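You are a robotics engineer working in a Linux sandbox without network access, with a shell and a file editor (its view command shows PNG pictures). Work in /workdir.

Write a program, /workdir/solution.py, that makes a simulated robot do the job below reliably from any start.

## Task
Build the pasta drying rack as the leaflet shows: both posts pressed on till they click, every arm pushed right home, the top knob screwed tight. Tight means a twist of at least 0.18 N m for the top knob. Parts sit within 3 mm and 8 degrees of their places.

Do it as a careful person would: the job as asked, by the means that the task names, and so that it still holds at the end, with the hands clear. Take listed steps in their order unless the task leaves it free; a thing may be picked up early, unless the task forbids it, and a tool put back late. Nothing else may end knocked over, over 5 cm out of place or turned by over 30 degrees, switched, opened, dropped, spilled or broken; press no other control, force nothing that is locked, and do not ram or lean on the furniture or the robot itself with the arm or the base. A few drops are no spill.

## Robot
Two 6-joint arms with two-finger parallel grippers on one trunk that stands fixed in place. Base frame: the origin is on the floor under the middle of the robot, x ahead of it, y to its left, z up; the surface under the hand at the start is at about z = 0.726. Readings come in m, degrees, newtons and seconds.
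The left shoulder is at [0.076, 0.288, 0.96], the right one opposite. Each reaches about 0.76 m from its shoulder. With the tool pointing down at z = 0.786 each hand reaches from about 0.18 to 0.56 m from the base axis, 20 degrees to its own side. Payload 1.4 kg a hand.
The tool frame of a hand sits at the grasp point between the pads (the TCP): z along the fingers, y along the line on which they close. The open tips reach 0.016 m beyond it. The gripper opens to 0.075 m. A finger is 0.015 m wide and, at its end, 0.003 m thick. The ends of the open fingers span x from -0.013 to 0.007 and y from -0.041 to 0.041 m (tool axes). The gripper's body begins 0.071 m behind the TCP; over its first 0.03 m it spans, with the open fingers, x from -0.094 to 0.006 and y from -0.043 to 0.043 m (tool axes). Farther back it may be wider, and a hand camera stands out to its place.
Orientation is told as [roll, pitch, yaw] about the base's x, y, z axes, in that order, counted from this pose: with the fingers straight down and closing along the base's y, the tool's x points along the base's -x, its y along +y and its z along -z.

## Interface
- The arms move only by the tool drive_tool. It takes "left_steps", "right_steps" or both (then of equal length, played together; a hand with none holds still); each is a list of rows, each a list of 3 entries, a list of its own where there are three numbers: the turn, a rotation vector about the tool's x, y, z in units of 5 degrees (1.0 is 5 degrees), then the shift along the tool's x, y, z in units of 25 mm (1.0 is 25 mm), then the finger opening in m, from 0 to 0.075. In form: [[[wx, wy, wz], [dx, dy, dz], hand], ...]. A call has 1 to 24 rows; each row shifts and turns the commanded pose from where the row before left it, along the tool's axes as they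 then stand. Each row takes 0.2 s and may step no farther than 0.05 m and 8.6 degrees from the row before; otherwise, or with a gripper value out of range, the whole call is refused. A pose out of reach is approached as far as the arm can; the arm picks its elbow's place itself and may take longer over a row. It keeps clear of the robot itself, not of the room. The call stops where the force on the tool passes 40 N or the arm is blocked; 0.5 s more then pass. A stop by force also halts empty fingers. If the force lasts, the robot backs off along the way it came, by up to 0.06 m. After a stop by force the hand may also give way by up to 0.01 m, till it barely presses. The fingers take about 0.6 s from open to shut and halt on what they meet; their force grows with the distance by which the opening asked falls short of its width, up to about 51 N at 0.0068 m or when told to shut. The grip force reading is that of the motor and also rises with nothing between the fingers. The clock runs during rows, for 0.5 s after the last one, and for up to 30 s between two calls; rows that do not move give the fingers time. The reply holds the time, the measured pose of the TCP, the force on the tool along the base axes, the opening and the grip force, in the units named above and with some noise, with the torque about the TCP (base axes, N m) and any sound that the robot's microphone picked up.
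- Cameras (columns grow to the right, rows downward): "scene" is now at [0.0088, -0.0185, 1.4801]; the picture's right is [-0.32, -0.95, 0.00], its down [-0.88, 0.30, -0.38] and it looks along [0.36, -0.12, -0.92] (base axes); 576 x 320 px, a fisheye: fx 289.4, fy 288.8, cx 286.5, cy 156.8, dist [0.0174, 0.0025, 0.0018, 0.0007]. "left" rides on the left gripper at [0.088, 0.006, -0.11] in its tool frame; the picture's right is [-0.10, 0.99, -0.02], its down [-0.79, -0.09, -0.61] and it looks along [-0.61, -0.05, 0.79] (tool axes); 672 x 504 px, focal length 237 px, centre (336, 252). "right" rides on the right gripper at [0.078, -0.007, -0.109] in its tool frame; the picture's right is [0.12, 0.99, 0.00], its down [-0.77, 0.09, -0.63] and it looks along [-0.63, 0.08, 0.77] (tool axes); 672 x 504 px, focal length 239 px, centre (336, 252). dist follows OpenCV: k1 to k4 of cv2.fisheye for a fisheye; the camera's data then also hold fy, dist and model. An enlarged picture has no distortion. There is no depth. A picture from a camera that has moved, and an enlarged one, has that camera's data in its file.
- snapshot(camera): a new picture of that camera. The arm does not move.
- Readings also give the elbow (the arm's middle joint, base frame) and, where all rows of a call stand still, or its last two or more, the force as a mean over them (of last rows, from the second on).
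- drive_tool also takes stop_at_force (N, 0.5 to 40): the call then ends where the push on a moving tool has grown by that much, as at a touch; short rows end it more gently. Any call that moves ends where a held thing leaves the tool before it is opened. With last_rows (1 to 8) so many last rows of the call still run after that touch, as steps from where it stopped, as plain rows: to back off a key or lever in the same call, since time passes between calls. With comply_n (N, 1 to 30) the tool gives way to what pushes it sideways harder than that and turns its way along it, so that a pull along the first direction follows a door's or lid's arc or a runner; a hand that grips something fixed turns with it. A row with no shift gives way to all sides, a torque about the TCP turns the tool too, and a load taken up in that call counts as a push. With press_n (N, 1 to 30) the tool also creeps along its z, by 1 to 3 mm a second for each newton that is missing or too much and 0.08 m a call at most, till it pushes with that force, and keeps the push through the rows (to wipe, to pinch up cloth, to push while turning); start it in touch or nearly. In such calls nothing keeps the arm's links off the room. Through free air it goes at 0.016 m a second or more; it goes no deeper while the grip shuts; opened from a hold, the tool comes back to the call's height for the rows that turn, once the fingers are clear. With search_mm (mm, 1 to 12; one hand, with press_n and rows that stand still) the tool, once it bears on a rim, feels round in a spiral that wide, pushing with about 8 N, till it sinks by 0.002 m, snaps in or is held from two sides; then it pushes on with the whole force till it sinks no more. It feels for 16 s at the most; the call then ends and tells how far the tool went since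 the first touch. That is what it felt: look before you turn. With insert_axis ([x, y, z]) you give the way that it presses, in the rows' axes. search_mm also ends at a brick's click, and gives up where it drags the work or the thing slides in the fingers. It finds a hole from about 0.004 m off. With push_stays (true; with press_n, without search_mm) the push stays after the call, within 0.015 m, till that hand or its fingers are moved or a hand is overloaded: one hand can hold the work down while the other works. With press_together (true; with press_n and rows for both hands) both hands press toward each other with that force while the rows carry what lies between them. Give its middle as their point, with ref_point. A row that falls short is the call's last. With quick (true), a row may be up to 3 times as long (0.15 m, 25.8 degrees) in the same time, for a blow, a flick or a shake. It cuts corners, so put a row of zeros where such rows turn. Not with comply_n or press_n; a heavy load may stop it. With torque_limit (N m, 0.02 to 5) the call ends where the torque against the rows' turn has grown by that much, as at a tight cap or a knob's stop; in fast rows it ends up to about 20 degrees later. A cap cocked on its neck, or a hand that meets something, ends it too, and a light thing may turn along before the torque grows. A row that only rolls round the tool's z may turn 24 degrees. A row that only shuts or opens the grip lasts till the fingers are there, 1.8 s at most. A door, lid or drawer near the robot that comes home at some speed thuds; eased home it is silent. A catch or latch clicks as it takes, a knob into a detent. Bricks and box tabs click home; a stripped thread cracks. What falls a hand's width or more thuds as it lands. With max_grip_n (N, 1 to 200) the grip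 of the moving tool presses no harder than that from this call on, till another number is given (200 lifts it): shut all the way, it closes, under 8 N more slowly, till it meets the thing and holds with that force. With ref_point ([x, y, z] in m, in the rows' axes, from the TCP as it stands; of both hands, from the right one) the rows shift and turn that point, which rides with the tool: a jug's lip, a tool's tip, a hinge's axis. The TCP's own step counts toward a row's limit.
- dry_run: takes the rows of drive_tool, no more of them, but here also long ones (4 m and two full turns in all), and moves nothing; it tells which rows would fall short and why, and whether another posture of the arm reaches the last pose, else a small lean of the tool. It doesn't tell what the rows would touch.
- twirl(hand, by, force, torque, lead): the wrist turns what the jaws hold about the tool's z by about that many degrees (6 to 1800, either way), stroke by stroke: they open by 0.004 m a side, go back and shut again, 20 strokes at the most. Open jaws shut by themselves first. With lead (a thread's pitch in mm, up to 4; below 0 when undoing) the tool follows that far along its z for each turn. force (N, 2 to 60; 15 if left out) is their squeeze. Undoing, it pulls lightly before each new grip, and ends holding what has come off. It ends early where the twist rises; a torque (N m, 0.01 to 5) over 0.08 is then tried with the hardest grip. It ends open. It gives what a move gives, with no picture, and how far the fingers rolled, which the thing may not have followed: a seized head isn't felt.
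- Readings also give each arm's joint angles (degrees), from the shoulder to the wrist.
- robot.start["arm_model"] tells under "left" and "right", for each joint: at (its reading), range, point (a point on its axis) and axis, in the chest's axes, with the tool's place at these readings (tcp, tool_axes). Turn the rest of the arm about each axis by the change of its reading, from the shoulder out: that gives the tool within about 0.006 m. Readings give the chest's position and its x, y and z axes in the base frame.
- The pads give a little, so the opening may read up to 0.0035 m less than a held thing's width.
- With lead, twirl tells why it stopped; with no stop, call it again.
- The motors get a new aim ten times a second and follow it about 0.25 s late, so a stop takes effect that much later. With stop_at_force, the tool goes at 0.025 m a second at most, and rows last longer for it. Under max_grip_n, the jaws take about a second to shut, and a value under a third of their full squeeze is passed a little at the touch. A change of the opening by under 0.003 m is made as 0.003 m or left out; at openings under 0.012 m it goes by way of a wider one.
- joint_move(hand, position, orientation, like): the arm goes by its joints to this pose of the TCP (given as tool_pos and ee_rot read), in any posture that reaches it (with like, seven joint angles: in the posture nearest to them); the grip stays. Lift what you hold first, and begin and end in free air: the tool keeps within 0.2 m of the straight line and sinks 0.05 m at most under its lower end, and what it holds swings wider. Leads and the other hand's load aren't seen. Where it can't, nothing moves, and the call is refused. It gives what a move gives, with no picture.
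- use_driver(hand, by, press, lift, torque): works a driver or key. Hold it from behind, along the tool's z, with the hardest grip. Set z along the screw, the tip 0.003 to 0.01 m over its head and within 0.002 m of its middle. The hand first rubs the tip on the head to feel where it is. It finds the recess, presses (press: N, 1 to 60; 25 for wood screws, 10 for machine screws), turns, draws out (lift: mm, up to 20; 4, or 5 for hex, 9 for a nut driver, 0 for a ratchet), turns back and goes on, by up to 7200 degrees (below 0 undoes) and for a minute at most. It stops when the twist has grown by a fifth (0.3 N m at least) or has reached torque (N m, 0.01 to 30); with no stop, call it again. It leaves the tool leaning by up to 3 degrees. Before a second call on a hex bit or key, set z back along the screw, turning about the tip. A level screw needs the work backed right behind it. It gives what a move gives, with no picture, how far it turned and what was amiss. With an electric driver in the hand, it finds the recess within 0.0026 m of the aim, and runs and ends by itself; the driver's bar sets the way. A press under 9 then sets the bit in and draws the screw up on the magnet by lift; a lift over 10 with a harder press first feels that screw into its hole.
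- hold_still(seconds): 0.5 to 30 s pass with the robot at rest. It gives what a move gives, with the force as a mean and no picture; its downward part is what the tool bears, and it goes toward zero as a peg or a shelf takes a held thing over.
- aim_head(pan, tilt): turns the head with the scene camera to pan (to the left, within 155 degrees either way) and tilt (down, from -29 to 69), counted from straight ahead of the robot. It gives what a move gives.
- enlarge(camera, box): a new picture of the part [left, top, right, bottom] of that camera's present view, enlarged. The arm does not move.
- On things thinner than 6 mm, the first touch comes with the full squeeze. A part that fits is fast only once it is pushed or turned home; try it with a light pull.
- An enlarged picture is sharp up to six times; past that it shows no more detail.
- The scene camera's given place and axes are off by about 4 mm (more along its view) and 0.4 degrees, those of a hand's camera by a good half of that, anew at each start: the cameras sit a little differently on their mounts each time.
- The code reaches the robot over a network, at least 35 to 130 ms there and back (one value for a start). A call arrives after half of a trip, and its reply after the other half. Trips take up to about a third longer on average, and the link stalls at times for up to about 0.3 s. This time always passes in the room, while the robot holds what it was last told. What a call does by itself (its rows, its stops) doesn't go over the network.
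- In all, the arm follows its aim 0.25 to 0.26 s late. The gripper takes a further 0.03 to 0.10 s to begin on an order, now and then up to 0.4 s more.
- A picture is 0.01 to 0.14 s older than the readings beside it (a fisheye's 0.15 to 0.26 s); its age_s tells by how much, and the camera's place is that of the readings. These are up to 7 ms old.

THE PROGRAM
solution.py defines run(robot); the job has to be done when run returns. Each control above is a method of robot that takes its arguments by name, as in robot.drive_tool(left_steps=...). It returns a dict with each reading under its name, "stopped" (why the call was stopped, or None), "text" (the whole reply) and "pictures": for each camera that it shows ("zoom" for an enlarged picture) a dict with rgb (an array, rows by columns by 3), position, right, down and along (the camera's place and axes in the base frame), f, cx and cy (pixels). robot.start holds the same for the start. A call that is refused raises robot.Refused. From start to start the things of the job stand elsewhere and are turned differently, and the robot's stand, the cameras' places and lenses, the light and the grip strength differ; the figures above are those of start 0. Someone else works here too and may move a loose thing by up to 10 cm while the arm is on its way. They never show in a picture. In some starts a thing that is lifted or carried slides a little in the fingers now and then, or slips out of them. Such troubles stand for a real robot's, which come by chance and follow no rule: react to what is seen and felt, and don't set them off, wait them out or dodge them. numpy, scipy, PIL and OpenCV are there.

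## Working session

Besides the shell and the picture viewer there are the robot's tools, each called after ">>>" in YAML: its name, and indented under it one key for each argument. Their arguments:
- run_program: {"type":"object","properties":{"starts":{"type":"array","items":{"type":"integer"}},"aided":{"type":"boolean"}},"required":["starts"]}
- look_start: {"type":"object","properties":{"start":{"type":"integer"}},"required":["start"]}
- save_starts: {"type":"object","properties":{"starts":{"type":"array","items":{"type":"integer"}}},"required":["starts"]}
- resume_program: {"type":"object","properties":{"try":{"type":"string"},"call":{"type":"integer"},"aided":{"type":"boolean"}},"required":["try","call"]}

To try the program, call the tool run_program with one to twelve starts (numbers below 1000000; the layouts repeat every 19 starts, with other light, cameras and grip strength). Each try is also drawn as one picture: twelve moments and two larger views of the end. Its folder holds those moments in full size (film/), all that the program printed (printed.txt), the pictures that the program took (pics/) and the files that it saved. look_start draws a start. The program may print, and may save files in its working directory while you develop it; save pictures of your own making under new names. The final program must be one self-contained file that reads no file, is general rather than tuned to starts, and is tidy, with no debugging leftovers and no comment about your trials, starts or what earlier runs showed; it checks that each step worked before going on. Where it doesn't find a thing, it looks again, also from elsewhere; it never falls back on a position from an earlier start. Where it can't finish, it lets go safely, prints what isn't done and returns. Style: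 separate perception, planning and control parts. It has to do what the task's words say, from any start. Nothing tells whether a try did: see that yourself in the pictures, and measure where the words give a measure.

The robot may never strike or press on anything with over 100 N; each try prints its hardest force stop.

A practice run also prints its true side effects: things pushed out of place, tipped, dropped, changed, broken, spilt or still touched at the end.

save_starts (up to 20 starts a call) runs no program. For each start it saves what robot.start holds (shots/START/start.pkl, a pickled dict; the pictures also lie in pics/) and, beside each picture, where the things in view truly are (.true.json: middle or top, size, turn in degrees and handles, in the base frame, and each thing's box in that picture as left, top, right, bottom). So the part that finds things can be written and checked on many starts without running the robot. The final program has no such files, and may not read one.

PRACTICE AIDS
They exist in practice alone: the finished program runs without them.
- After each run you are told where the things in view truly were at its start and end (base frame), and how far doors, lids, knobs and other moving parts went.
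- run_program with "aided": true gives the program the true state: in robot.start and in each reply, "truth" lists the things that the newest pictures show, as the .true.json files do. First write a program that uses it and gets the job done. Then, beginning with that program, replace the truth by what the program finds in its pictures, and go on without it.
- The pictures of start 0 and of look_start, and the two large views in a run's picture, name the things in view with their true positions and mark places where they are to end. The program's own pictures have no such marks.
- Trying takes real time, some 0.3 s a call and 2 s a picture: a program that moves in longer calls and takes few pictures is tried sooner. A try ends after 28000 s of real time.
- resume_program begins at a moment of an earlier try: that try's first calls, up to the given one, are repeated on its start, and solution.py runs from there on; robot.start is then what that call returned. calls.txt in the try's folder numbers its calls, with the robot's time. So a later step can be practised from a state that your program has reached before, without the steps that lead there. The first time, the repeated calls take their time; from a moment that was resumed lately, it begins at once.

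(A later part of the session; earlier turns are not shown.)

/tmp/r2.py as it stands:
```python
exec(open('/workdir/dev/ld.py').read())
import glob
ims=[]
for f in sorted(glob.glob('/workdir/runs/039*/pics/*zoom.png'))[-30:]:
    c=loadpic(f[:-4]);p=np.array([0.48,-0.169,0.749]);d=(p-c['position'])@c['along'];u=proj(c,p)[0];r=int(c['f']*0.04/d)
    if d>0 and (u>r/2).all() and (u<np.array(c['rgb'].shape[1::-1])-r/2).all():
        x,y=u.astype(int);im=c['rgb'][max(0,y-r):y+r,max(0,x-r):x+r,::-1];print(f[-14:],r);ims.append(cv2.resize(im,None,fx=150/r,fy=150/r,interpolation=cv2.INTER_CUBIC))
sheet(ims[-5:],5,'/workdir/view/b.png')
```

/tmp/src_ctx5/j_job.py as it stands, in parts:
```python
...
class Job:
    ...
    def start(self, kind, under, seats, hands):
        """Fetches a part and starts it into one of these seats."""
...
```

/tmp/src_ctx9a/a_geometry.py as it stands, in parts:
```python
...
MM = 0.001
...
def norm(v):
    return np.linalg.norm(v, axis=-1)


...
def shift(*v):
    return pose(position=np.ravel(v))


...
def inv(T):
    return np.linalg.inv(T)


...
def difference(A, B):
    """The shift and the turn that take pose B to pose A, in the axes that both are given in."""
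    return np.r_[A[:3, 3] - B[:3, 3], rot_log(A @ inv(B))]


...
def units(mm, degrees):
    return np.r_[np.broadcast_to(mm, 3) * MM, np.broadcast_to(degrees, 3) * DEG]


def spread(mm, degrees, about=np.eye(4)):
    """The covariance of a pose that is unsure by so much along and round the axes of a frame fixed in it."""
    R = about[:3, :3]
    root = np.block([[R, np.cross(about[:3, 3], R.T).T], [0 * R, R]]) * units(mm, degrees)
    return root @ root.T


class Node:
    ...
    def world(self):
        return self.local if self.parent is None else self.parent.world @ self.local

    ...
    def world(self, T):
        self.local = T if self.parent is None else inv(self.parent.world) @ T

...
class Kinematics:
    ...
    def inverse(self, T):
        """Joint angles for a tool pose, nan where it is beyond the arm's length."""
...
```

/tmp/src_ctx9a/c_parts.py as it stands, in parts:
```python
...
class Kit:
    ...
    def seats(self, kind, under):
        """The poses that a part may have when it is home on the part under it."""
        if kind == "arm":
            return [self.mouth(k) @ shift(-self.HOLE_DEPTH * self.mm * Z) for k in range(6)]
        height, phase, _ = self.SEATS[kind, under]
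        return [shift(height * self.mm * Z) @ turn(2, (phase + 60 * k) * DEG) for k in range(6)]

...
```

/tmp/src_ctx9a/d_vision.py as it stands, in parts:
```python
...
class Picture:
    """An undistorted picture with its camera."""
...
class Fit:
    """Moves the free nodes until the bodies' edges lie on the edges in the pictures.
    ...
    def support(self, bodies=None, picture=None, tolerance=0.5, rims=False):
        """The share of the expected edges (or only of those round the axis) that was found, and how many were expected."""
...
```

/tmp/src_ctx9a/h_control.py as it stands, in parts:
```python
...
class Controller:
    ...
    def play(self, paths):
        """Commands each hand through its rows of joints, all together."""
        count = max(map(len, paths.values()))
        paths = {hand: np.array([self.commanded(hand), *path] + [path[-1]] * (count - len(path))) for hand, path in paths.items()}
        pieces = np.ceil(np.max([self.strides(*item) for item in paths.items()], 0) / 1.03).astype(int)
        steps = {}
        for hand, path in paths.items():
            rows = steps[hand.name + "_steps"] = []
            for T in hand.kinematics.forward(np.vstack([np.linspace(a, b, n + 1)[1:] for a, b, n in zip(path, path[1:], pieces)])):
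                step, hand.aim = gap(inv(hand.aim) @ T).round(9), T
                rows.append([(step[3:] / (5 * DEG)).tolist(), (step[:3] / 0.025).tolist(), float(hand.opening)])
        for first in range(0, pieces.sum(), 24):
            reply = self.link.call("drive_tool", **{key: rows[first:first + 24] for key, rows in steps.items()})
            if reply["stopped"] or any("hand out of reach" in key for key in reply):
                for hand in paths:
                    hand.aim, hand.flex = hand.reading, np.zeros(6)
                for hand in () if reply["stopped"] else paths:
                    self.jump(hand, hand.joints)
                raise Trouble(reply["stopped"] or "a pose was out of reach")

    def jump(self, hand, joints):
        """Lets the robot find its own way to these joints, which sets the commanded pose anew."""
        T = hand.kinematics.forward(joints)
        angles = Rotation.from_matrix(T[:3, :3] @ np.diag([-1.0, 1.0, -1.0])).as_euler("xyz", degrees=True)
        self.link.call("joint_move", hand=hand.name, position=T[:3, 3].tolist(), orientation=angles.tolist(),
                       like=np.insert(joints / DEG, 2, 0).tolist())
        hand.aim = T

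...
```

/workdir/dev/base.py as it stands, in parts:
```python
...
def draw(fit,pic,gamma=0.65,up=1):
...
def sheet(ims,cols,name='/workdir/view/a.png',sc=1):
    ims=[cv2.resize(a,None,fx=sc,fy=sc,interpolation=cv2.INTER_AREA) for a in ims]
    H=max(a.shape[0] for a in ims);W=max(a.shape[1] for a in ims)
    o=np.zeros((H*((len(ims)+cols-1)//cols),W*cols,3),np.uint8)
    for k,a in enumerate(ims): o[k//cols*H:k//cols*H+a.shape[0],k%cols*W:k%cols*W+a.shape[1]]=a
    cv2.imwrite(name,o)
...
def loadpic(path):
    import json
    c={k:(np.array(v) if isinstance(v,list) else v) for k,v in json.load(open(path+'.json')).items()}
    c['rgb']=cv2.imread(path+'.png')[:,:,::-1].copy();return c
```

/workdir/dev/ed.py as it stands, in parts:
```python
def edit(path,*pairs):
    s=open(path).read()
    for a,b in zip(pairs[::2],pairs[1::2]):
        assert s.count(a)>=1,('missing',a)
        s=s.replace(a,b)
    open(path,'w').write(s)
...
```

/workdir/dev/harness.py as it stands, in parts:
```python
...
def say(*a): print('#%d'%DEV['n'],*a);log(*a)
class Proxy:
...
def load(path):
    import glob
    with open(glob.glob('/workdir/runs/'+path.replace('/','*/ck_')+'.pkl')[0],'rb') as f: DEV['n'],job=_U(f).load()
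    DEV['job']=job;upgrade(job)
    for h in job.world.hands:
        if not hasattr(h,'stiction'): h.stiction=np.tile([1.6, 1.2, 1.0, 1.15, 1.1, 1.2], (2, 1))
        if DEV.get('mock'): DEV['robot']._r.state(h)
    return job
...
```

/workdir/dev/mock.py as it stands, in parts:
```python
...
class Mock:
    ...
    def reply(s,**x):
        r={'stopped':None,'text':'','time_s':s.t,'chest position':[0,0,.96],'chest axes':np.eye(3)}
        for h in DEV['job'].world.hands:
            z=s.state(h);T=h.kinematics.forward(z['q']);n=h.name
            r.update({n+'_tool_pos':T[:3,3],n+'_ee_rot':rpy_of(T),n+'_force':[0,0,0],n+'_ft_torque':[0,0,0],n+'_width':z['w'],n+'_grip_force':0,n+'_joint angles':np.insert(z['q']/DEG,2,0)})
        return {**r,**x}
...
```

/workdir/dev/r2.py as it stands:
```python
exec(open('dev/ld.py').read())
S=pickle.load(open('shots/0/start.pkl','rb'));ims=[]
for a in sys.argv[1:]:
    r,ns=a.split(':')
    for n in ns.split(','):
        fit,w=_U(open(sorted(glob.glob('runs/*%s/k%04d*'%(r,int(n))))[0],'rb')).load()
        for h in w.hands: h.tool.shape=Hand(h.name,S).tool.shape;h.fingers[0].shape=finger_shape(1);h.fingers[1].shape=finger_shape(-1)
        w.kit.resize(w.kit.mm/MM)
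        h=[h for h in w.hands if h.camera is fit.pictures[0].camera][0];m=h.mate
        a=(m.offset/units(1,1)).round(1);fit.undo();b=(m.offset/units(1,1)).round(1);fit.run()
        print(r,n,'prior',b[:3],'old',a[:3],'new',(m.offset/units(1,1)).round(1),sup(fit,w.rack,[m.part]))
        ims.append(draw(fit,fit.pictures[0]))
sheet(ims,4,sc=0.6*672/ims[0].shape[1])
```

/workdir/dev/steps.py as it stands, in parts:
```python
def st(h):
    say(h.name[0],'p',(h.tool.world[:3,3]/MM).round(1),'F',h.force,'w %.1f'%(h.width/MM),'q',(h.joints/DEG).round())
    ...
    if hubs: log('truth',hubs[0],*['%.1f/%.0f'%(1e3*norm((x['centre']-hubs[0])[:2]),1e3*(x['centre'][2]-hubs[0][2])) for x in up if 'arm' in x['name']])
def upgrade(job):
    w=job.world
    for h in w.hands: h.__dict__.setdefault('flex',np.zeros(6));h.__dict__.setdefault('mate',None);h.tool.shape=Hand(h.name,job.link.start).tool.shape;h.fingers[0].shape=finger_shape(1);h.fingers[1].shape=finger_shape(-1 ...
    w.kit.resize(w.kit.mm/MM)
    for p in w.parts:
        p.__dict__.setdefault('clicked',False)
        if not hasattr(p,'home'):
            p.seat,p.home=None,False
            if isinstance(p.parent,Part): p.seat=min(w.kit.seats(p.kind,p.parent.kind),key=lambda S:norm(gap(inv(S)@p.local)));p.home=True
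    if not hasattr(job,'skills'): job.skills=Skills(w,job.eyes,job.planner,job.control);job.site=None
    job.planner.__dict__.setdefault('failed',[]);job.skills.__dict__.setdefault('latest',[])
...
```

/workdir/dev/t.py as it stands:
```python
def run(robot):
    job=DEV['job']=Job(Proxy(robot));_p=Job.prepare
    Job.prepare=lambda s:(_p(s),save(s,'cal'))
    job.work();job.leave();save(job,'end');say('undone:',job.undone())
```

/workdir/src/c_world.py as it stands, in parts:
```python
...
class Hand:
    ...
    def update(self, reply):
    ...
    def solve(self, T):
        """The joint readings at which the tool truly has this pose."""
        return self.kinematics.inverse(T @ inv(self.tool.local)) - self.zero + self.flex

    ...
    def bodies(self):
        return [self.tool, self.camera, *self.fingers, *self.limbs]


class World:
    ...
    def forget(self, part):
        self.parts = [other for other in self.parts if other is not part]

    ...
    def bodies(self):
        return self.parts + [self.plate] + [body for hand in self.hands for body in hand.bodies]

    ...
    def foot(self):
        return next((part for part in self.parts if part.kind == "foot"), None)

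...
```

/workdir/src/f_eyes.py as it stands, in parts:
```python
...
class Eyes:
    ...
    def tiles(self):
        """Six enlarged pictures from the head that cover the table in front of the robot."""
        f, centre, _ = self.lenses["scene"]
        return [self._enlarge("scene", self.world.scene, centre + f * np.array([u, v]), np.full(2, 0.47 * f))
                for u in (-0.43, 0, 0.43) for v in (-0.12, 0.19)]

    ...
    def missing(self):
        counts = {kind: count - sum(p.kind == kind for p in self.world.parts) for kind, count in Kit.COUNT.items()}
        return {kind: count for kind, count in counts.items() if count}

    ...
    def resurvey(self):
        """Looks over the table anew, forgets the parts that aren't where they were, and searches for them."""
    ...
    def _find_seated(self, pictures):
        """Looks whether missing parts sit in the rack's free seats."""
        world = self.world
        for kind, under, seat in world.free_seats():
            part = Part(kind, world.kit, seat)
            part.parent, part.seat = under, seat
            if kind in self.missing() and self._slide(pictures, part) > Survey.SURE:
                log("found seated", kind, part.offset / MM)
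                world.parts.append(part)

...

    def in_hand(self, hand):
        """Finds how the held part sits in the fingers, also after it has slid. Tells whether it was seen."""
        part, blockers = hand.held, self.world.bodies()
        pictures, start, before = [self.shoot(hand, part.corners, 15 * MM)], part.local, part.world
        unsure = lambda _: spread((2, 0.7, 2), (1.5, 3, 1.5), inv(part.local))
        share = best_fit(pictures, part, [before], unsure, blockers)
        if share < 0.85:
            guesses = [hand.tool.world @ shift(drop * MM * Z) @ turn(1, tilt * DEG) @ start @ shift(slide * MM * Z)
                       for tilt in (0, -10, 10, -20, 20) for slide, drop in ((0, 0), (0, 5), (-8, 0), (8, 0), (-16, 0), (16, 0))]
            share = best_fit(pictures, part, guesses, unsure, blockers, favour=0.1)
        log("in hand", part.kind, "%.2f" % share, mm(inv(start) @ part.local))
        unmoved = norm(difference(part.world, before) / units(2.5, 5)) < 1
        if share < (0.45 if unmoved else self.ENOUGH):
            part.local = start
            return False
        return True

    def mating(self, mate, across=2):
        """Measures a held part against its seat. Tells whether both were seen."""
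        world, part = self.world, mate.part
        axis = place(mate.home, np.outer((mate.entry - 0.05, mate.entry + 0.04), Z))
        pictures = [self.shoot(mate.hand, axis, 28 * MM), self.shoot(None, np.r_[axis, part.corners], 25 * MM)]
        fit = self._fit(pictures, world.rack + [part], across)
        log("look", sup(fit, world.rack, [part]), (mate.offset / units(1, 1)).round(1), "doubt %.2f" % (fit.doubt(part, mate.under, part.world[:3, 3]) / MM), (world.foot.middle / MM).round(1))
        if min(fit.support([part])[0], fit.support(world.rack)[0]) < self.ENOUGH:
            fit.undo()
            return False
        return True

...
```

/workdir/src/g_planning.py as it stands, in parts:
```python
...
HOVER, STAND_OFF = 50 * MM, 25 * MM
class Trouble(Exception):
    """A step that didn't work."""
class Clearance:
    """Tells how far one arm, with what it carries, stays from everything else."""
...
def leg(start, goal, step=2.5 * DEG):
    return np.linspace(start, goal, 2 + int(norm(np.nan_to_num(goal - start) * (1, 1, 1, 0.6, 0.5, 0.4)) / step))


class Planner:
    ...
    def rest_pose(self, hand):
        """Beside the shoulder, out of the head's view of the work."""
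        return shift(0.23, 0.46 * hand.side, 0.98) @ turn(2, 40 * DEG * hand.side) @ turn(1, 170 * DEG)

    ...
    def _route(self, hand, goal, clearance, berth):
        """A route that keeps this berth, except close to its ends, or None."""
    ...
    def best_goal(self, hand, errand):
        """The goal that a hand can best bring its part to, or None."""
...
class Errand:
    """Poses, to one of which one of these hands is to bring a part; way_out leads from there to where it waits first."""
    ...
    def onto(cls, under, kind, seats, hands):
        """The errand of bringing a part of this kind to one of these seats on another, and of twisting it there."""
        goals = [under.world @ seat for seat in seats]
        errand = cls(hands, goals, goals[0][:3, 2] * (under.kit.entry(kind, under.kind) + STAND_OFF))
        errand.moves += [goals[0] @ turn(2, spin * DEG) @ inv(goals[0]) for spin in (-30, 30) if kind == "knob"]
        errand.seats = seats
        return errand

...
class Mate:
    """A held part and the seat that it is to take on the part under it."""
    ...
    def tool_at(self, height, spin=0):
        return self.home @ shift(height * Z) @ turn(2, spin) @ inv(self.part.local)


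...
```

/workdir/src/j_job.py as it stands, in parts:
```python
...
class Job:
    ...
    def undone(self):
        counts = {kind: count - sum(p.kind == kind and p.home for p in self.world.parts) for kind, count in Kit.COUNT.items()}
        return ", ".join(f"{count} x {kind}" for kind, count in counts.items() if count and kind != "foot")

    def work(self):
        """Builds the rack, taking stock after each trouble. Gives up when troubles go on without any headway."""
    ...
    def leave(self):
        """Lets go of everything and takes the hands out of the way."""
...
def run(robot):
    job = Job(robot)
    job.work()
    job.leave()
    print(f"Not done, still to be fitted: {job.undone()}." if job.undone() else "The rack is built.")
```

View /workdir/view/a.png

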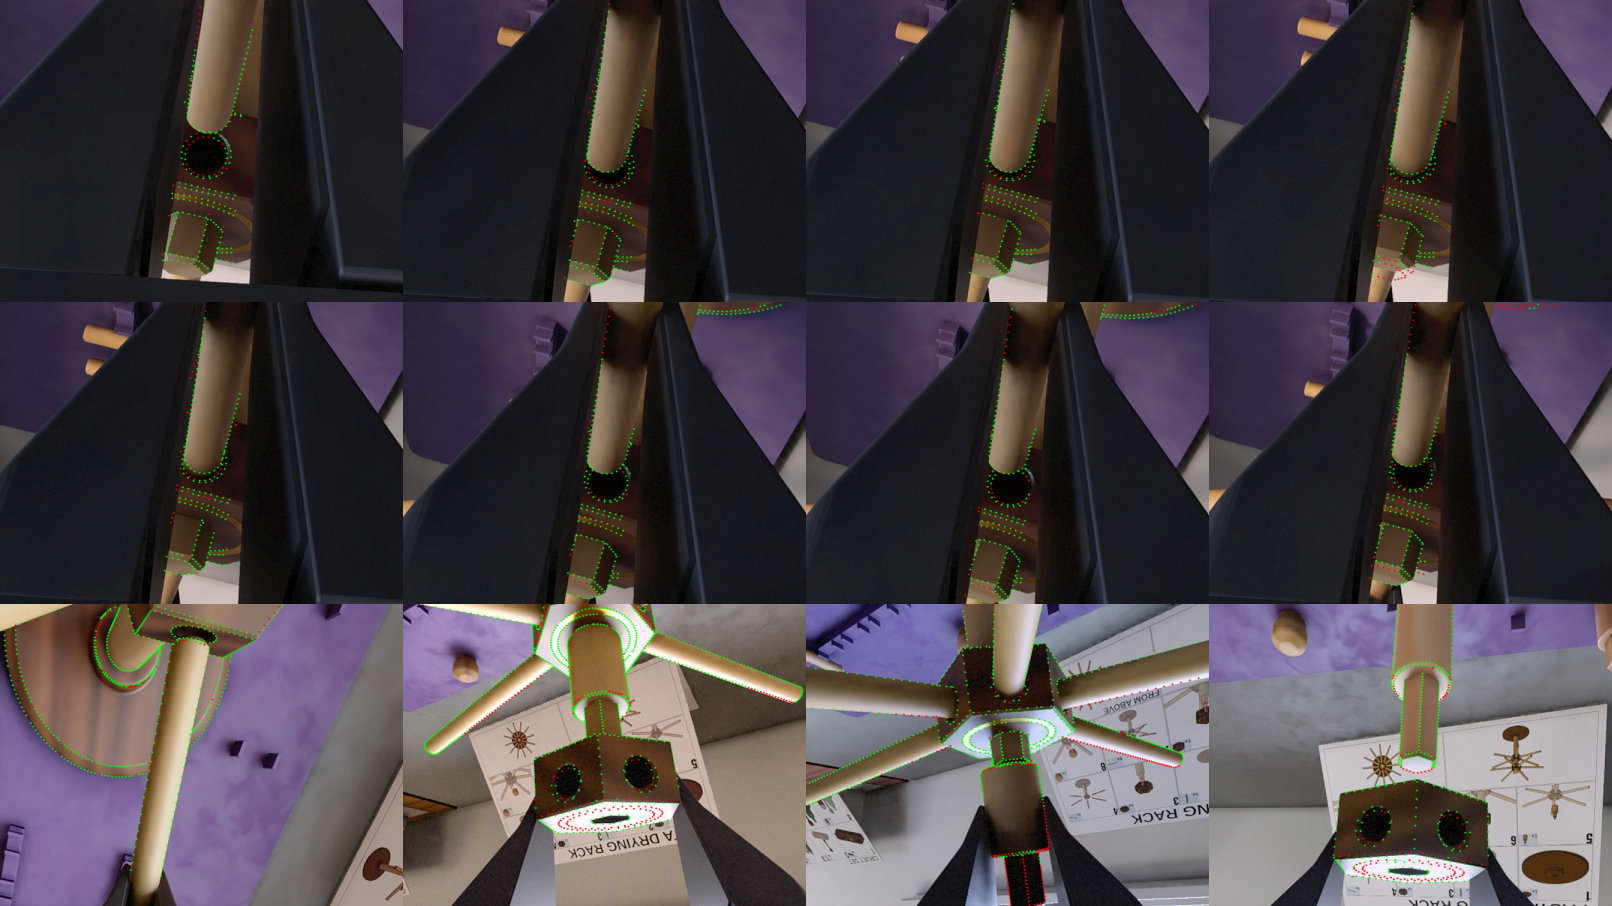

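```bash
cd /workdir && cat dev/ld.py && sed -i 's/^def upgrade(job):/Mate.aside=np.zeros(3)\ndef upgrade(job):\n    job.world.__dict__.setdefault("mirages",[])/' dev/steps.py && grep -q steps dev/ld.py || echo 'Mate.aside=np.zeros(3)' >> dev/ld.py; python dev/r2.py 8_start110:602,658,706 8_start111:866 8_start120:163
```

```text
import glob,sys,os
os.environ["OPENBLAS_NUM_THREADS"]="1"
for f in sorted(glob.glob('/workdir/src/[a-z]_*.py'))+['/workdir/dev/base.py','/workdir/dev/harness.py','/workdir/dev/steps.py']: exec(compile(open(f).read(),f,'exec'))
8_start110 602 prior [-0.4  0.2 14.9] old [-1.3  1.6 14.9] new [-1.3  1.6 14.9  1.5 -0.3  0.1] 0.89(451)/0.97(164) 0.73(53)/0.00(0)
8_start110 658 prior [0.3 0.5 0.8] old [-0.9 -1.8  1.1] new [-0.9 -1.9  1.   0.7 -0.4  1.1] 0.83(424)/0.99(120) 0.59(74)/0.00(0)
8_start110 706 prior [0.3 0.7 4.5] old [-0.3 -0.8  4.5] new [-0.3 -0.7  4.6  0.8 -0.5  1.3] 0.86(414)/0.96(115) 0.64(66)/0.00(0)
8_start111 866 prior [ 0.3 -0.8 28.2] old [-0.9 -0.9 28. ] new [-0.8 -1.  27.9  0.3 -0.   0.1] 0.93(423)/0.95(528) 0.71(177)/0.00(0)
8_start120 163 prior [-0.3  1.3 63.8] old [ 0.3 -1.3 61.9] new [ 0.2 -1.4 61.9 -0.5 -0.1  0. ] 0.89(184)/0.95(190) 0.67(199)/0.00(0)
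```

```bash
cd /workdir && cat > /tmp/e2.py <<'EOF'
import sys; sys.path.insert(0,'/workdir/dev')
from ed import *
S='/workdir/src/'
edit(S+'f_eyes.py','''        world, part = self.world, mate.part
        axis =''','''        world, part, start = self.world, mate.part, mate.part.local
        axis =''',
'''        if min(fit.support([part])[0], fit.support(world.rack)[0]) < self.ENOUGH:''',
'''        if fit.support([part])[0] < self._needed(part, start) or fit.support(world.rack)[0] < self.ENOUGH:''',
'''        unmoved = norm(difference(part.world, before) / units(2.5, 5)) < 1
        if share < (0.45 if unmoved else self.ENOUGH):
''','''        if share < self._needed(part, start):
''',
'''    def in_hand(self, hand):''','''    def _needed(self, part, start):
        """The share of a held part's edges that has to agree: less if it still sits in the fingers as at the start."""
        return 0.45 if norm(difference(part.local, start) / units(2.5, 5)) < 1 else self.ENOUGH

    def in_hand(self, hand):''')
edit(S+'j_job.py','''        world = self.world
        if len(world.rack) == 1 and''','''        world = self.world
        if world.foot is None:
            raise Trouble("the foot isn't seen")
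        if len(world.rack) == 1 and''')
edit(S+'h_control.py','''            if reply["stopped"] or any("hand out of reach" in key for key in reply):
                for hand in paths:
                    hand.aim, hand.flex = hand.reading, np.zeros(6)
                for hand in () if reply["stopped"] else paths:
                    self.jump(hand, hand.joints)
                raise Trouble(reply["stopped"] or "a pose was out of reach")
''','''            if reply["stopped"] or any("hand out of reach" in key for key in reply):
                short = any(norm(difference(hand.aim, hand.reading) / units(12, 6)) > 1 for hand in paths)
                for hand in paths:
                    hand.aim, hand.flex = hand.reading, np.zeros(6)
                for hand in () if reply["stopped"] else paths:
                    self.jump(hand, hand.joints)
                if reply["stopped"] or short:
                    raise Trouble(reply["stopped"] or "a pose was out of reach")
                return
''')
EOF
python /tmp/e2.py && dev/mk && dev/lg 048_start104 | awk -F'[# ]' '$2>=78 && $2<=215' | grep -v "lean\|creep" | cut -c1-150;  dev/lg 048_start110 | awk -F'[# ]' '$2>=60 && $2<=80' | grep -v "lean\|creep" | cut -c1-150
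```

```text
#78 in hand foot 0.75 [-2.1 3.4 0.2 0.6 0.4 -0. ]
#81 in hand foot 0.84 [-0.2 0.9 0.4 -0.4 -0.1 0.2]
#90 locate foot 0.58(241) 0.61(284) 0.58 [2.9 -4.4 1.4 0.6 0.2 0.7]
#91 locate foot 0.60(241)/0.00(0) 0.63(284)/0.99(252) 0.60 [2.3 -3.7 -0.1 1. 0.4 0.6]
#91 Trouble: the foot isn't where it was put
#91 checkpoint trouble91 t=264 cpu=50
#102 recovered {}
#102 hold long post left 10.5 98.9 tilt 270 45 [0.579 0.161 0.748]
#105 locate long post 0.86(235) 0.80(340) 0.86 [4.1 5.3 4.4 -0.3 0. -0.6]
#107 take long post (([1.4, -1.9, -0.2, 0.3, 0.1, -0.2]), 0.0261)
#109 in hand long post 0.83 [3.4 0.6 -3.8 -0.6 -0.2 0.8]
#112 in hand long post 0.88 [0.1 -0.2 -0. -0.1 -0.1 -0.4]
#121 locate long post 0.93(218) 0.66(468) 0.93 [-0.4 7.2 7.5 -1.5 -0.2 -0. ]
#121 hold long post left 2.1 82.1 tilt 120 45 [0.586 0.515 0.738]
#125 locate long post 0.77(153) 0.85(437) 0.77 [2.1 -1.4 9.6 -0.5 0.6 0.8]
#132 take long post (([2.1, 0.3, -1. , -0.2, -1. , -0.7]), 0.0264)
#134 in hand long post 0.83 [-3.1 5. 1.9 1.5 1.6 0.9]
#138 in hand long post 0.81 [0.2 -1.5 -0.5 -0.4 -0.2 0.8]
#140 look 0.71(231)/0.00(0) 0.91(99)/0.00(0) [-1.4 3.1 33. -0.2 0.1 1.5] doubt 0.72 [392.3 98.2 750.6]
#150 look 0.87(229)/0.00(0) 0.90(104)/0.00(0) [0.3 5.9 18.6 -0.3 -0.5 3.6] doubt 0.77 [394.1 99.2 750.6]
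#156 look 0.86(229)/0.00(0) 0.90(104)/0.80(17) [0.6 -0.1 17.2 -0.6 -0.7 -0.5] doubt 0.67 [394.5 97.9 750.6]
#162 look 0.88(223)/0.00(0) 0.89(81)/0.78(15) [-0. 0.4 6.9 -0.1 -0.2 1.8] doubt 0.77 [394.3 98.2 750.6]
#167 drive_tool {'heard': 'snap'}
#173 rack 0.93(15)/0.86(34) [390.5 97.8 750.6] lon0.6(0.88,0.81,28)
#173 Trouble: no free route for the left hand
#173 checkpoint trouble173 t=455 cpu=80
#184 find turn [0.85 0.87 0.9 0.89 0.9 0.92 0.92 0.92 0.93 0.92 0.92 0.87 0.85 0.85 0.85]
#184 recovered {}
#184 hold long post right 0.1 138.8 tilt 150 45 [0.392 0.098 0.846]
#188 rack 0.96(177)/0.94(284) [391. 98. 750.4] lon-0.4(0.97,0.93,89)
#191 take long post (([0.3, 0.2, -0. , -0. , 0.3, -0.2]), 0.0261)
#197 rack 0.97(173)/0.95(297) [391.2 97.9 750.4] lon-0.5(0.97,0.95,87)
#197 Trouble: no free route for the right hand
#197 checkpoint trouble197 t=494 cpu=86
#208 find turn [0.87 0.88 0.9 0.89 0.91 0.93 0.93 0.93 0.93 0.93 0.93 0.87 0.86 0.86 0.86]
#208 recovered {}
#208 hold long post left 0.1 138.8 tilt 150 45 [0.392 0.098 0.845]
#208 Trouble: no free route for the left hand
#208 checkpoint trouble208 t=511 cpu=91
#214 find turn [0.86 0.87 0.88 0.89 0.9 0.91 0.93 0.93 0.93 0.93 0.93 0.89 0.86 0.86 0.86]
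#214 recovered {}
#214 hold long post right 0.9 137.9 tilt 130 45 [0.392 0.098 0.845]
#60 in hand foot 0.87 [-0.2 0.9 0.2 -0.1 0.2 0.1]
#64 in hand foot 0.86 [-0.2 -0.1 -0.2 0.1 0.2 0. ]
#71 locate foot 0.91(247) 0.90(430) 0.91 [-2.1 2.4 1.9 -0.4 -0.5 0.1]
#71 hold long post left 6.1 99.8 tilt 90 45 [0.471 0.099 0.745]
#74 locate long post 0.94(248) 0.90(830) 0.94 [-0.3 0.4 -1.4 -0.1 0.3 0.5]
#77 take long post (([0.4, -0.6, 1. , -0.4, 0.1, 0.3]), 0.0263)
#79 in hand long post 0.93 [-3. 2.9 -0.6 0.9 0.2 -0.5]
#79 Trouble: no free route for the left hand
#79 checkpoint trouble79 t=197 cpu=34
```

```bash
cd /workdir && cat > dev/r3.py <<'EOF'
exec(open('dev/ld.py').read())
for ck,side in (('048_start104/trouble173',0),('048_start104/trouble197',1),('048_start110/trouble79',0)):
    job=load(ck);h=job.world.hands[side];p=job.planner
    if h.held:
        under=job.world.foot;e=Errand.onto(under,h.held.kind,job.world.kit.seats(h.held.kind,'foot'),[h]);g=p.best_goal(h,e)
        m=Mate(h,under,e.seats[[T is g for T in e.goals].index(True)]);T=m.tool_at(m.entry+STAND_OFF)
    else: T=p.rest_pose(h)
    h.tool.local=np.eye(4);goal=h.solve(T);c=Clearance(job.world,h);print(ck,c([h.joints,goal])/MM)
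    for b in (25,10,3):
        t=time.time();r=p._route(h,goal,c,b*MM)
        print('  ',b,r and len(r),'%.1fs'%(time.time()-t),r and [round(c(leg(a,b)).min()/MM,1) for a,b in zip(r,r[1:])])
EOF
python dev/r3.py
```

```text
048_start104/trouble173 [ 8.082 30.   ]
   25 None 1.2s None
   10 5 0.5s [np.float64(8.1), np.float64(8.1), np.float64(30.0), np.float64(30.0)]
   3 4 0.1s [np.float64(3.8), np.float64(23.0), np.float64(30.0)]
048_start104/trouble197 [13.247 30.   ]
   25 None 1.3s None
   10 4 0.0s [np.float64(13.2), np.float64(30.0), np.float64(30.0)]
   3 2 0.0s [np.float64(3.7)]Traceback (most recent call last):
  File "/workdir/dev/r3.py", line 6, in <module>
    m=Mate(h,under,e.seats[[T is g for T in e.goals].index(True)]);T=m.tool_at(m.entry+STAND_OFF)
                           ~~~~~~~~~~~~~~~~~~~~~~~~~~~~~~~^^^^^^
ValueError: True is not in list
```

```bash
cd /workdir && python - <<'EOF'
import re
s=open('dev/r3.py').read()
i=s.index('        under=job');j=s.index('    else: T=')
open('dev/r3.py','w').write(s[:i]+'        T=shift(HOVER*Z)@job.skills.latest[0].goal@inv(h.held.local)\n'+s[j:])
EOF
python dev/r3.py | tail -4; cat dev/s3.py; cat dev/mock.py | head -60
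```

```text
048_start110/trouble79 [30.     2.708]
   25 None 1.2s None
   10 5 0.6s [np.float64(30.0), np.float64(30.0), np.float64(14.2), np.float64(2.7)]
   3 5 0.3s [np.float64(30.0), np.float64(13.1), np.float64(2.7), np.float64(2.7)]
exec(open('/workdir/dev/mock.py').read().split("if __name__")[0])
ims=[]
for s in map(int,sys.argv[1:]):
    L=pickle.load(open(glob.glob(f'runs/00[78]_start{s if s!=1 else 20}/log.pkl')[0],'rb'));t0=time.time()
    m=Mock();m.start=pickle.load(open(f'shots/{s%19}/start.pkl','rb'));job=DEV['job']=Job(Proxy(m));w=job.world
    w.head.local=campose(L[2]);job.eyes.tiles=lambda:[Picture(c,w.scene) for c in L[2:]]
    for h in w.hands:
        q=h.solve(job.planner.rest_pose(h));m.st[h.name]={'T':job.planner.rest_pose(h),'q':q,'w':0.075};h.aim=m.st[h.name]['T']
    for h in w.hands: h.update(m.reply())
    job.eyes.first_survey();del job.eyes.tiles
    with open(f'worlds/{s}.pkl','wb') as f: _P(f).dump((0,job))
    print(s,'s%.3f'%(w.kit.mm/MM),job.eyes.missing(),*['%s %.2f'%(k[:5],min([p.share for p in w.loose(k)],default=0)) for k in Kit.COUNT],'%.0fs'%(time.time()-t0),[int(angle_between(p.world[:3,2],Z)/DEG) for p in w.parts if p.kind in('hub','knob','short post')],flush=True)
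    p=Picture(L[1],Node(campose(L[1])));f=Fit([p],w.parts+[w.board],{w.board:spread(1,1)});f._trace();im=draw(f,p,up=1.3)
    ims.append(im[200:570])
sheet(ims,3,sc=0.65,name=os.environ.get('O','view/a.png'))
# smoke test of dev/t.py on a kinematic stand-in with blank pictures
exec(open('/workdir/dev/ld.py').read())
class Mock:
    class Refused(Exception): pass
    def __init__(s): s.start=pickle.load(open('/workdir/shots/0/start.pkl','rb'));s.t=0;s.st={}
    def state(s,h): return s.st.setdefault(h.name,{'T':h.aim if h.aim is not None else h.reading,'q':h.joints,'w':h.width})
    def reply(s,**x):
        r={'stopped':None,'text':'','time_s':s.t,'chest position':[0,0,.96],'chest axes':np.eye(3)}
        for h in DEV['job'].world.hands:
            z=s.state(h);T=h.kinematics.forward(z['q']);n=h.name
            r.update({n+'_tool_pos':T[:3,3],n+'_ee_rot':rpy_of(T),n+'_force':[0,0,0],n+'_ft_torque':[0,0,0],n+'_width':z['w'],n+'_grip_force':0,n+'_joint angles':np.insert(z['q']/DEG,2,0)})
        return {**r,**x}
    def follow(s,h):
        z=s.state(h);c=h.kinematics.inverse(z['T']);assert not np.isnan(c).any(),'out of reach'
        lead=DEV['job'].control.lead
        z['q']=np.clip(z['q'],c-lead(h,c,1),c-lead(h,c,-1))
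    def drive_tool(s,**k):
        for h in DEV['job'].world.hands:
            z=s.state(h)
            for w,d,g in k.get(h.name+'_steps',[]):
                assert norm(w)*5<8.6 and norm(d)*25<50
                z['T']=z['T']@nudge(np.r_[np.array(d)*.025,np.array(w)*5*DEG]);s.follow(h);z['w']=max(g,DEV.get('width',0.01));s.t+=0.2
        s.t+=0.5;return s.reply()
    def joint_move(s,hand,position,orientation,like=None):
        h=DEV['job'].world.hands[hand=='right'];s.state(h)['T']=TP(position,orientation);s.follow(h);return s.reply()
    def enlarge(s,camera,box):
        T=DEV['job'].world.head.world
        return {'pictures':{'zoom':dict(rgb=np.zeros((504,672,3),np.uint8),f=500.,cx=336,cy=252,position=T[:3,3],right=T[:3,0],down=T[:3,1],along=T[:3,2])}}
    def __getattr__(s,n): return lambda **k:s.reply()
if __name__=='__main__':
    os.makedirs('/tmp/mock',exist_ok=True);os.chdir('/tmp/mock');os.system('rm -f *')
    f='/workdir/'+(sys.argv[1] if len(sys.argv)>1 else 'dev/t.py');exec(compile(open(f).read(),f,'exec'));DEV['mock']=1
    Eyes.ENOUGH=-1;Part.clicked=property(lambda s:True,lambda s,v:None);Skills.grips=lambda *a:True;Fit.run=lambda s,*a,**k:s;Controller.STIFFNESS0=Controller.STIFFNESS
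    _p=Controller.press;Controller.press=lambda s,g,l:_p(s,g,{h:0*v for h,v in l.items()})
    _t=Skills.take;Skills.take=lambda s,*h:(DEV.update(width=CARRYING[h[0].part.kind].width*s.world.kit.mm-0.0015),_t(s,*h))
    run(Mock())
```

```bash
cd /workdir && (python dev/s3.py 0 1 2 3 4 5 6 7 8 9 > /tmp/s3a.txt 2>&1 & python dev/s3.py 10 11 12 13 14 15 16 17 18 > /tmp/s3b.txt 2>&1; wait); cat /tmp/s3a.txt /tmp/s3b.txt | cut -c1-220
```

```text
0 s0.995 {} foot 0.93 long  0.91 hub 0.74 arm 0.96 short 0.79 knob 0.94 15s [9, 0, 2, 90]
1 s1.013 {} foot 0.94 long  0.94 hub 0.83 arm 0.97 short 0.86 knob 0.91 10s [0, 9, 4, 89]
2 s0.998 {} foot 0.91 long  0.92 hub 0.83 arm 0.94 short 0.89 knob 0.94 8s [0, 0, 6, 89]
3 s1.062 {} foot 0.92 long  0.94 hub 0.81 arm 0.95 short 0.81 knob 0.93 16s [13, 0, 6, 89]
4 s1.013 {} foot 0.87 long  0.93 hub 0.83 arm 0.92 short 0.76 knob 0.90 9s [0, 0, 2, 0]
5 s0.988 {} foot 0.93 long  0.94 hub 0.86 arm 0.98 short 0.84 knob 0.93 9s [0, 0, 2, 90]
6 s1.056 {} foot 0.89 long  0.91 hub 0.84 arm 0.78 short 0.79 knob 0.95 7s [12, 11, 5, 0]
7 s1.040 {} foot 0.85 long  0.90 hub 0.83 arm 0.94 short 0.82 knob 0.84 10s [1, 0, 5, 92]
8 s0.988 {} foot 0.84 long  0.94 hub 0.88 arm 0.97 short 0.82 knob 0.96 8s [0, 10, 5, 90]
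9 s1.050 {} foot 0.93 long  0.91 hub 0.86 arm 0.97 short 0.76 knob 0.90 17s [0, 0, 3, 93]
10 s1.017 {} foot 0.92 long  0.94 hub 0.80 arm 0.97 short 0.75 knob 0.89 17s [0, 0, 5, 84]
11 s1.045 {} foot 0.92 long  0.91 hub 0.87 arm 0.96 short 0.88 knob 0.91 21s [0, 12, 2, 89]
12 s1.062 {} foot 0.90 long  0.94 hub 0.87 arm 0.96 short 0.78 knob 0.85 10s [0, 10, 4, 86]
13 s1.014 {} foot 0.88 long  0.77 hub 0.78 arm 0.97 short 0.72 knob 0.93 48s [10, 11, 1, 0]
14 s1.028 {} foot 0.92 long  0.91 hub 0.86 arm 0.95 short 0.80 knob 0.87 20s [0, 1, 1, 90]
15 s1.044 {} foot 0.93 long  0.97 hub 0.84 arm 0.94 short 0.85 knob 0.92 10s [0, 0, 2, 85]
16 s1.049 {} foot 0.86 long  0.92 hub 0.87 arm 0.91 short 0.80 knob 0.92 18s [0, 10, 5, 90]
17 s1.000 {} foot 0.91 long  0.92 hub 0.77 arm 0.97 short 0.72 knob 0.94 20s [0, 0, 2, 0]
18 s1.046 {} foot 0.93 long  0.93 hub 0.79 arm 0.98 short 0.81 knob 0.91 17s [0, 0, 3, 91]
```

```bash
cd /workdir && grep -n "enlarge" runs/048_start103*/calls.txt | awk -F'[: ]+' '$1>=556 && $1<=592' | cut -c1-120 | head -20; ls runs/048_start103*/pics | tail -70 | head -30 | tr '\n' ' '; cat dev/c3.py | head -20
```

```text
566:566 805.5 s enlarge
567:567 805.7 s enlarge
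568:568 805.8 s enlarge
569:569 805.9 s enlarge
570:570 806.0 s enlarge
571:571 806.2 s enlarge
574:574 832.3 s enlarge
575:575 832.6 s enlarge
581:581 843.5 s enlarge
582:582 843.6 s enlarge
583:583 843.8 s enlarge
584:584 843.9 s enlarge
585:585 844.0 s enlarge
586:586 844.1 s enlarge
589:589 856.9 s enlarge
590:590 857.2 s enlarge
635_zoom.json 635_zoom.png 638_zoom.json 638_zoom.png 639_zoom.json 639_zoom.png 645_zoom.json 645_zoom.png 646_zoom.json 646_zoom.png 647_zoom.json 647_zoom.png 648_zoom.json 648_zoom.png 649_zoom.json 649_zoom.png 650_zoom.json 650_zoom.png 654_zoom.json 654_zoom.png 655_zoom.json 655_zoom.png 661_zoom.json 661_zoom.png 662_zoom.json 662_zoom.png 663_zoom.json 663_zoom.png 664_zoom.json 664_zoom.png exec(open('/workdir/dev/mock.py').read().split("if __name__")[0])
import json
def pic(f):
    d=json.load(open(f[:-3]+'json'));d['rgb']=cv2.imread(f)[...,::-1].copy();return d
for name in sys.argv[1:]:
    d=glob.glob('runs/*%s'%name)[0];old=load(d[5:]+'/cal');t0=time.time()
    P=[pic(f) for f in sorted(glob.glob(d+'/pics/0[0-9][0-9]_zoom.png'))[:18]]
    m=Mock();m.start=old.link.start;job=DEV['job']=Job(Proxy(m));w=job.world
    def put(h,T):
        m.st[h.name]={'T':T,'q':h.kinematics.inverse(T),'w':0.075};h.aim=T
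    def sync():
        job.link.reply=m.reply()
        for h in w.hands: h.update(job.link.reply)
    for h in w.hands: put(h,job.planner.rest_pose(h))
    sync();w.head.local=campose(P[0]);it=iter(P)
    job.eyes._enlarge=lambda name,camera,*a:Picture(next(it),camera)
    tiles=job.eyes.first_survey();sights={h:[] for h in w.hands};out=[];log=lambda *a:out.append(' '.join(map(str,a)))
    for i,h in enumerate(w.hands):
        for p in P[6+6*i:12+6*i]:
            put(h,campose(p)@inv(h.mount));sync()
```

```bash
cd /workdir && cat > dev/r4.py <<'EOF'
exec(open('/workdir/dev/mock.py').read().split("if __name__")[0])
import json
log=lambda *a:print('   ',*a)
for ck in sys.argv[1:]:
    job=load(ck);w=job.world;m=Mock()
    fs=sorted(glob.glob('runs/'+ck.split('/')[0]+'*/pics/*_zoom.png'),key=lambda f:int(f.split('/')[-1].split('_')[0]))
    P=[loadpic(f[:-4]) for f in fs[-12:]];P=[p for p in P if p['position'][2]>1.4 and abs(p['f']-P[-4]['f'])<0.2*p['f']][-7:]
    P=P[:6] if len(P)>6 and '113' not in ck else P[-6:]
    for h in w.hands:
        T=job.planner.rest_pose(h);m.st[h.name]={'T':T,'q':h.kinematics.inverse(T),'w':0.075}
    for h in w.hands: h.update(m.reply())
    job.eyes.tiles=lambda:[Picture(c,w.scene) for c in P]
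    if job.skills.latest and job.skills.latest[0].part.parent is None: w.forget(job.skills.latest[0].part)
    print(ck,len(P),job.eyes.missing(),w.foot.middle);t=time.time()
    try: job.eyes.resurvey()
    except Trouble as e: print(e)
    print(job.eyes.missing(),len(w.rack),w.foot.middle,time.time()-t)
    f=Fit(job.eyes.tiles(),w.parts+[w.board],{w.board:spread(.1,.1)},w.bodies()).run()
    sheet([draw(f,p) for p in f.pictures[::2]+f.pictures[1::2]],3,sc=0.7)
EOF
python dev/r4.py 048_start103/trouble650 048_start105/trouble975 048_start113/trouble1221
```

```text
048_start103/trouble650 6 {'arm': 1} [0.305 0.135 0.748]
    find turn [0.51 0.51 0.51 0.52 0.55 0.6  0.67 0.94 0.7  0.56 0.54 0.52 0.49 0.48 0.47]
    found seated arm [ 0.181  0.386  0.339 -4.585 -7.664  0.   ]
{} 9 [0.305 0.135 0.748] 6.956941843032837
048_start105/trouble975 6 {'arm': 1} [ 0.351 -0.086  0.75 ]
    find turn [0.52 0.51 0.53 0.53 0.53 0.69 0.7  0.8  0.8  0.52 0.48 0.52 0.54 0.53 0.52]
    found seated arm [  0.278  -0.603  -0.62   11.727 -13.775  -0.   ]
{} 9 [ 0.351 -0.086  0.75 ] 4.937905550003052
048_start113/trouble1221 4 {} [ 0.286 -0.108  0.755]
    find turn [0.22 0.2  0.2  0.19 0.2  0.2  0.23 0.27 0.27 0.22 0.21 0.21 0.22 0.23 0.23]
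    find turn [0.34 0.29 0.24 0.26 0.24 0.2  0.29 0.31 0.3  0.32 0.33 0.27 0.24 0.29 0.28 0.32 0.3  0.28 0.24 0.24 0.26 0.25 0.28 0.31 0.28 0.24 0.3  0.27 0.3  0.28 0.29 0.29 0.23
 0.24 0.24 0.23 0.27 0.27 0.3  0.31 0.29 0.29 0.29 0.29 0.32]
the rack isn't seen standing
{} 18 [ 0.286 -0.108  0.755] 28.065011024475098
```

```bash
cd /workdir && cat > dev/u.py <<'EOF'
def run(robot):
    Proxy(robot);job=load('048_start113/pair15')
    job.work();job.leave();say('undone:',job.undone())
EOF
timeout 500 python dev/mock.py dev/u.py 2>&1 | tail -20; grep -c . /tmp/mock/dev.txt; grep "pair\|tighten" /tmp/mock/dev.txt | head -5 | cut -c1-200
```

```text
#817 Trouble: the arm has slipped
#829 Trouble: the arm can't be brought to its seat as it is held
#886 Trouble: the arm has slipped
#940 Trouble: the arm has slipped
#995 Trouble: the arm has slipped
#1050 Trouble: the arm has slipped
#1105 Trouble: the arm has slipped
#1129 undone: 2 x arm, 1 x knob
132
```

```bash
cd /workdir && sed -i 's/Eyes.ENOUGH=-1;/Eyes.ENOUGH=-1;Eyes._needed=lambda *a:-1;/' dev/mock.py && timeout 500 python dev/mock.py dev/u.py 2>&1 | tail -20; grep -c . /tmp/mock/dev.txt; grep "pair\|tighten" /tmp/mock/dev.txt | head -5 | cut -c1-200; dev/mk; df -h /workdir | tail -1
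```

```text
#1539 Trouble: the knob doesn't go home
#1961 Trouble: the knob doesn't go home
#2200 Trouble: the knob doesn't go home
#2653 Trouble: the knob doesn't go home
#3122 Trouble: the knob doesn't go home
#3362 Trouble: the knob doesn't go home
#3601 Trouble: the knob doesn't go home
#3601 undone: 1 x knob
1504
#872 pair True [0. 0. 0. 0. 0. 0.] [ 0.  0.  0. -0.  0. -0.]
#872 checkpoint pair17 t=2 cpu=2
#1378 tighten 16 0.0 [0. 0. 0. 0. 0. 0. 0. 0. 0. 0. 0. 0. 0. 0. 0. 0. 0.]
#1408 tighten 16 0.0 [0. 0. 0. 0. 0. 0. 0. 0. 0. 0. 0. 0. 0. 0. 0. 0. 0.]
#1438 tighten 18 0.0 [0. 0. 0. 0. 0. 0. 0. 0. 0. 0. 0. 0. 0. 0. 0. 0. 0.]
/dev/vda        252G   12G   70G  15% /
```

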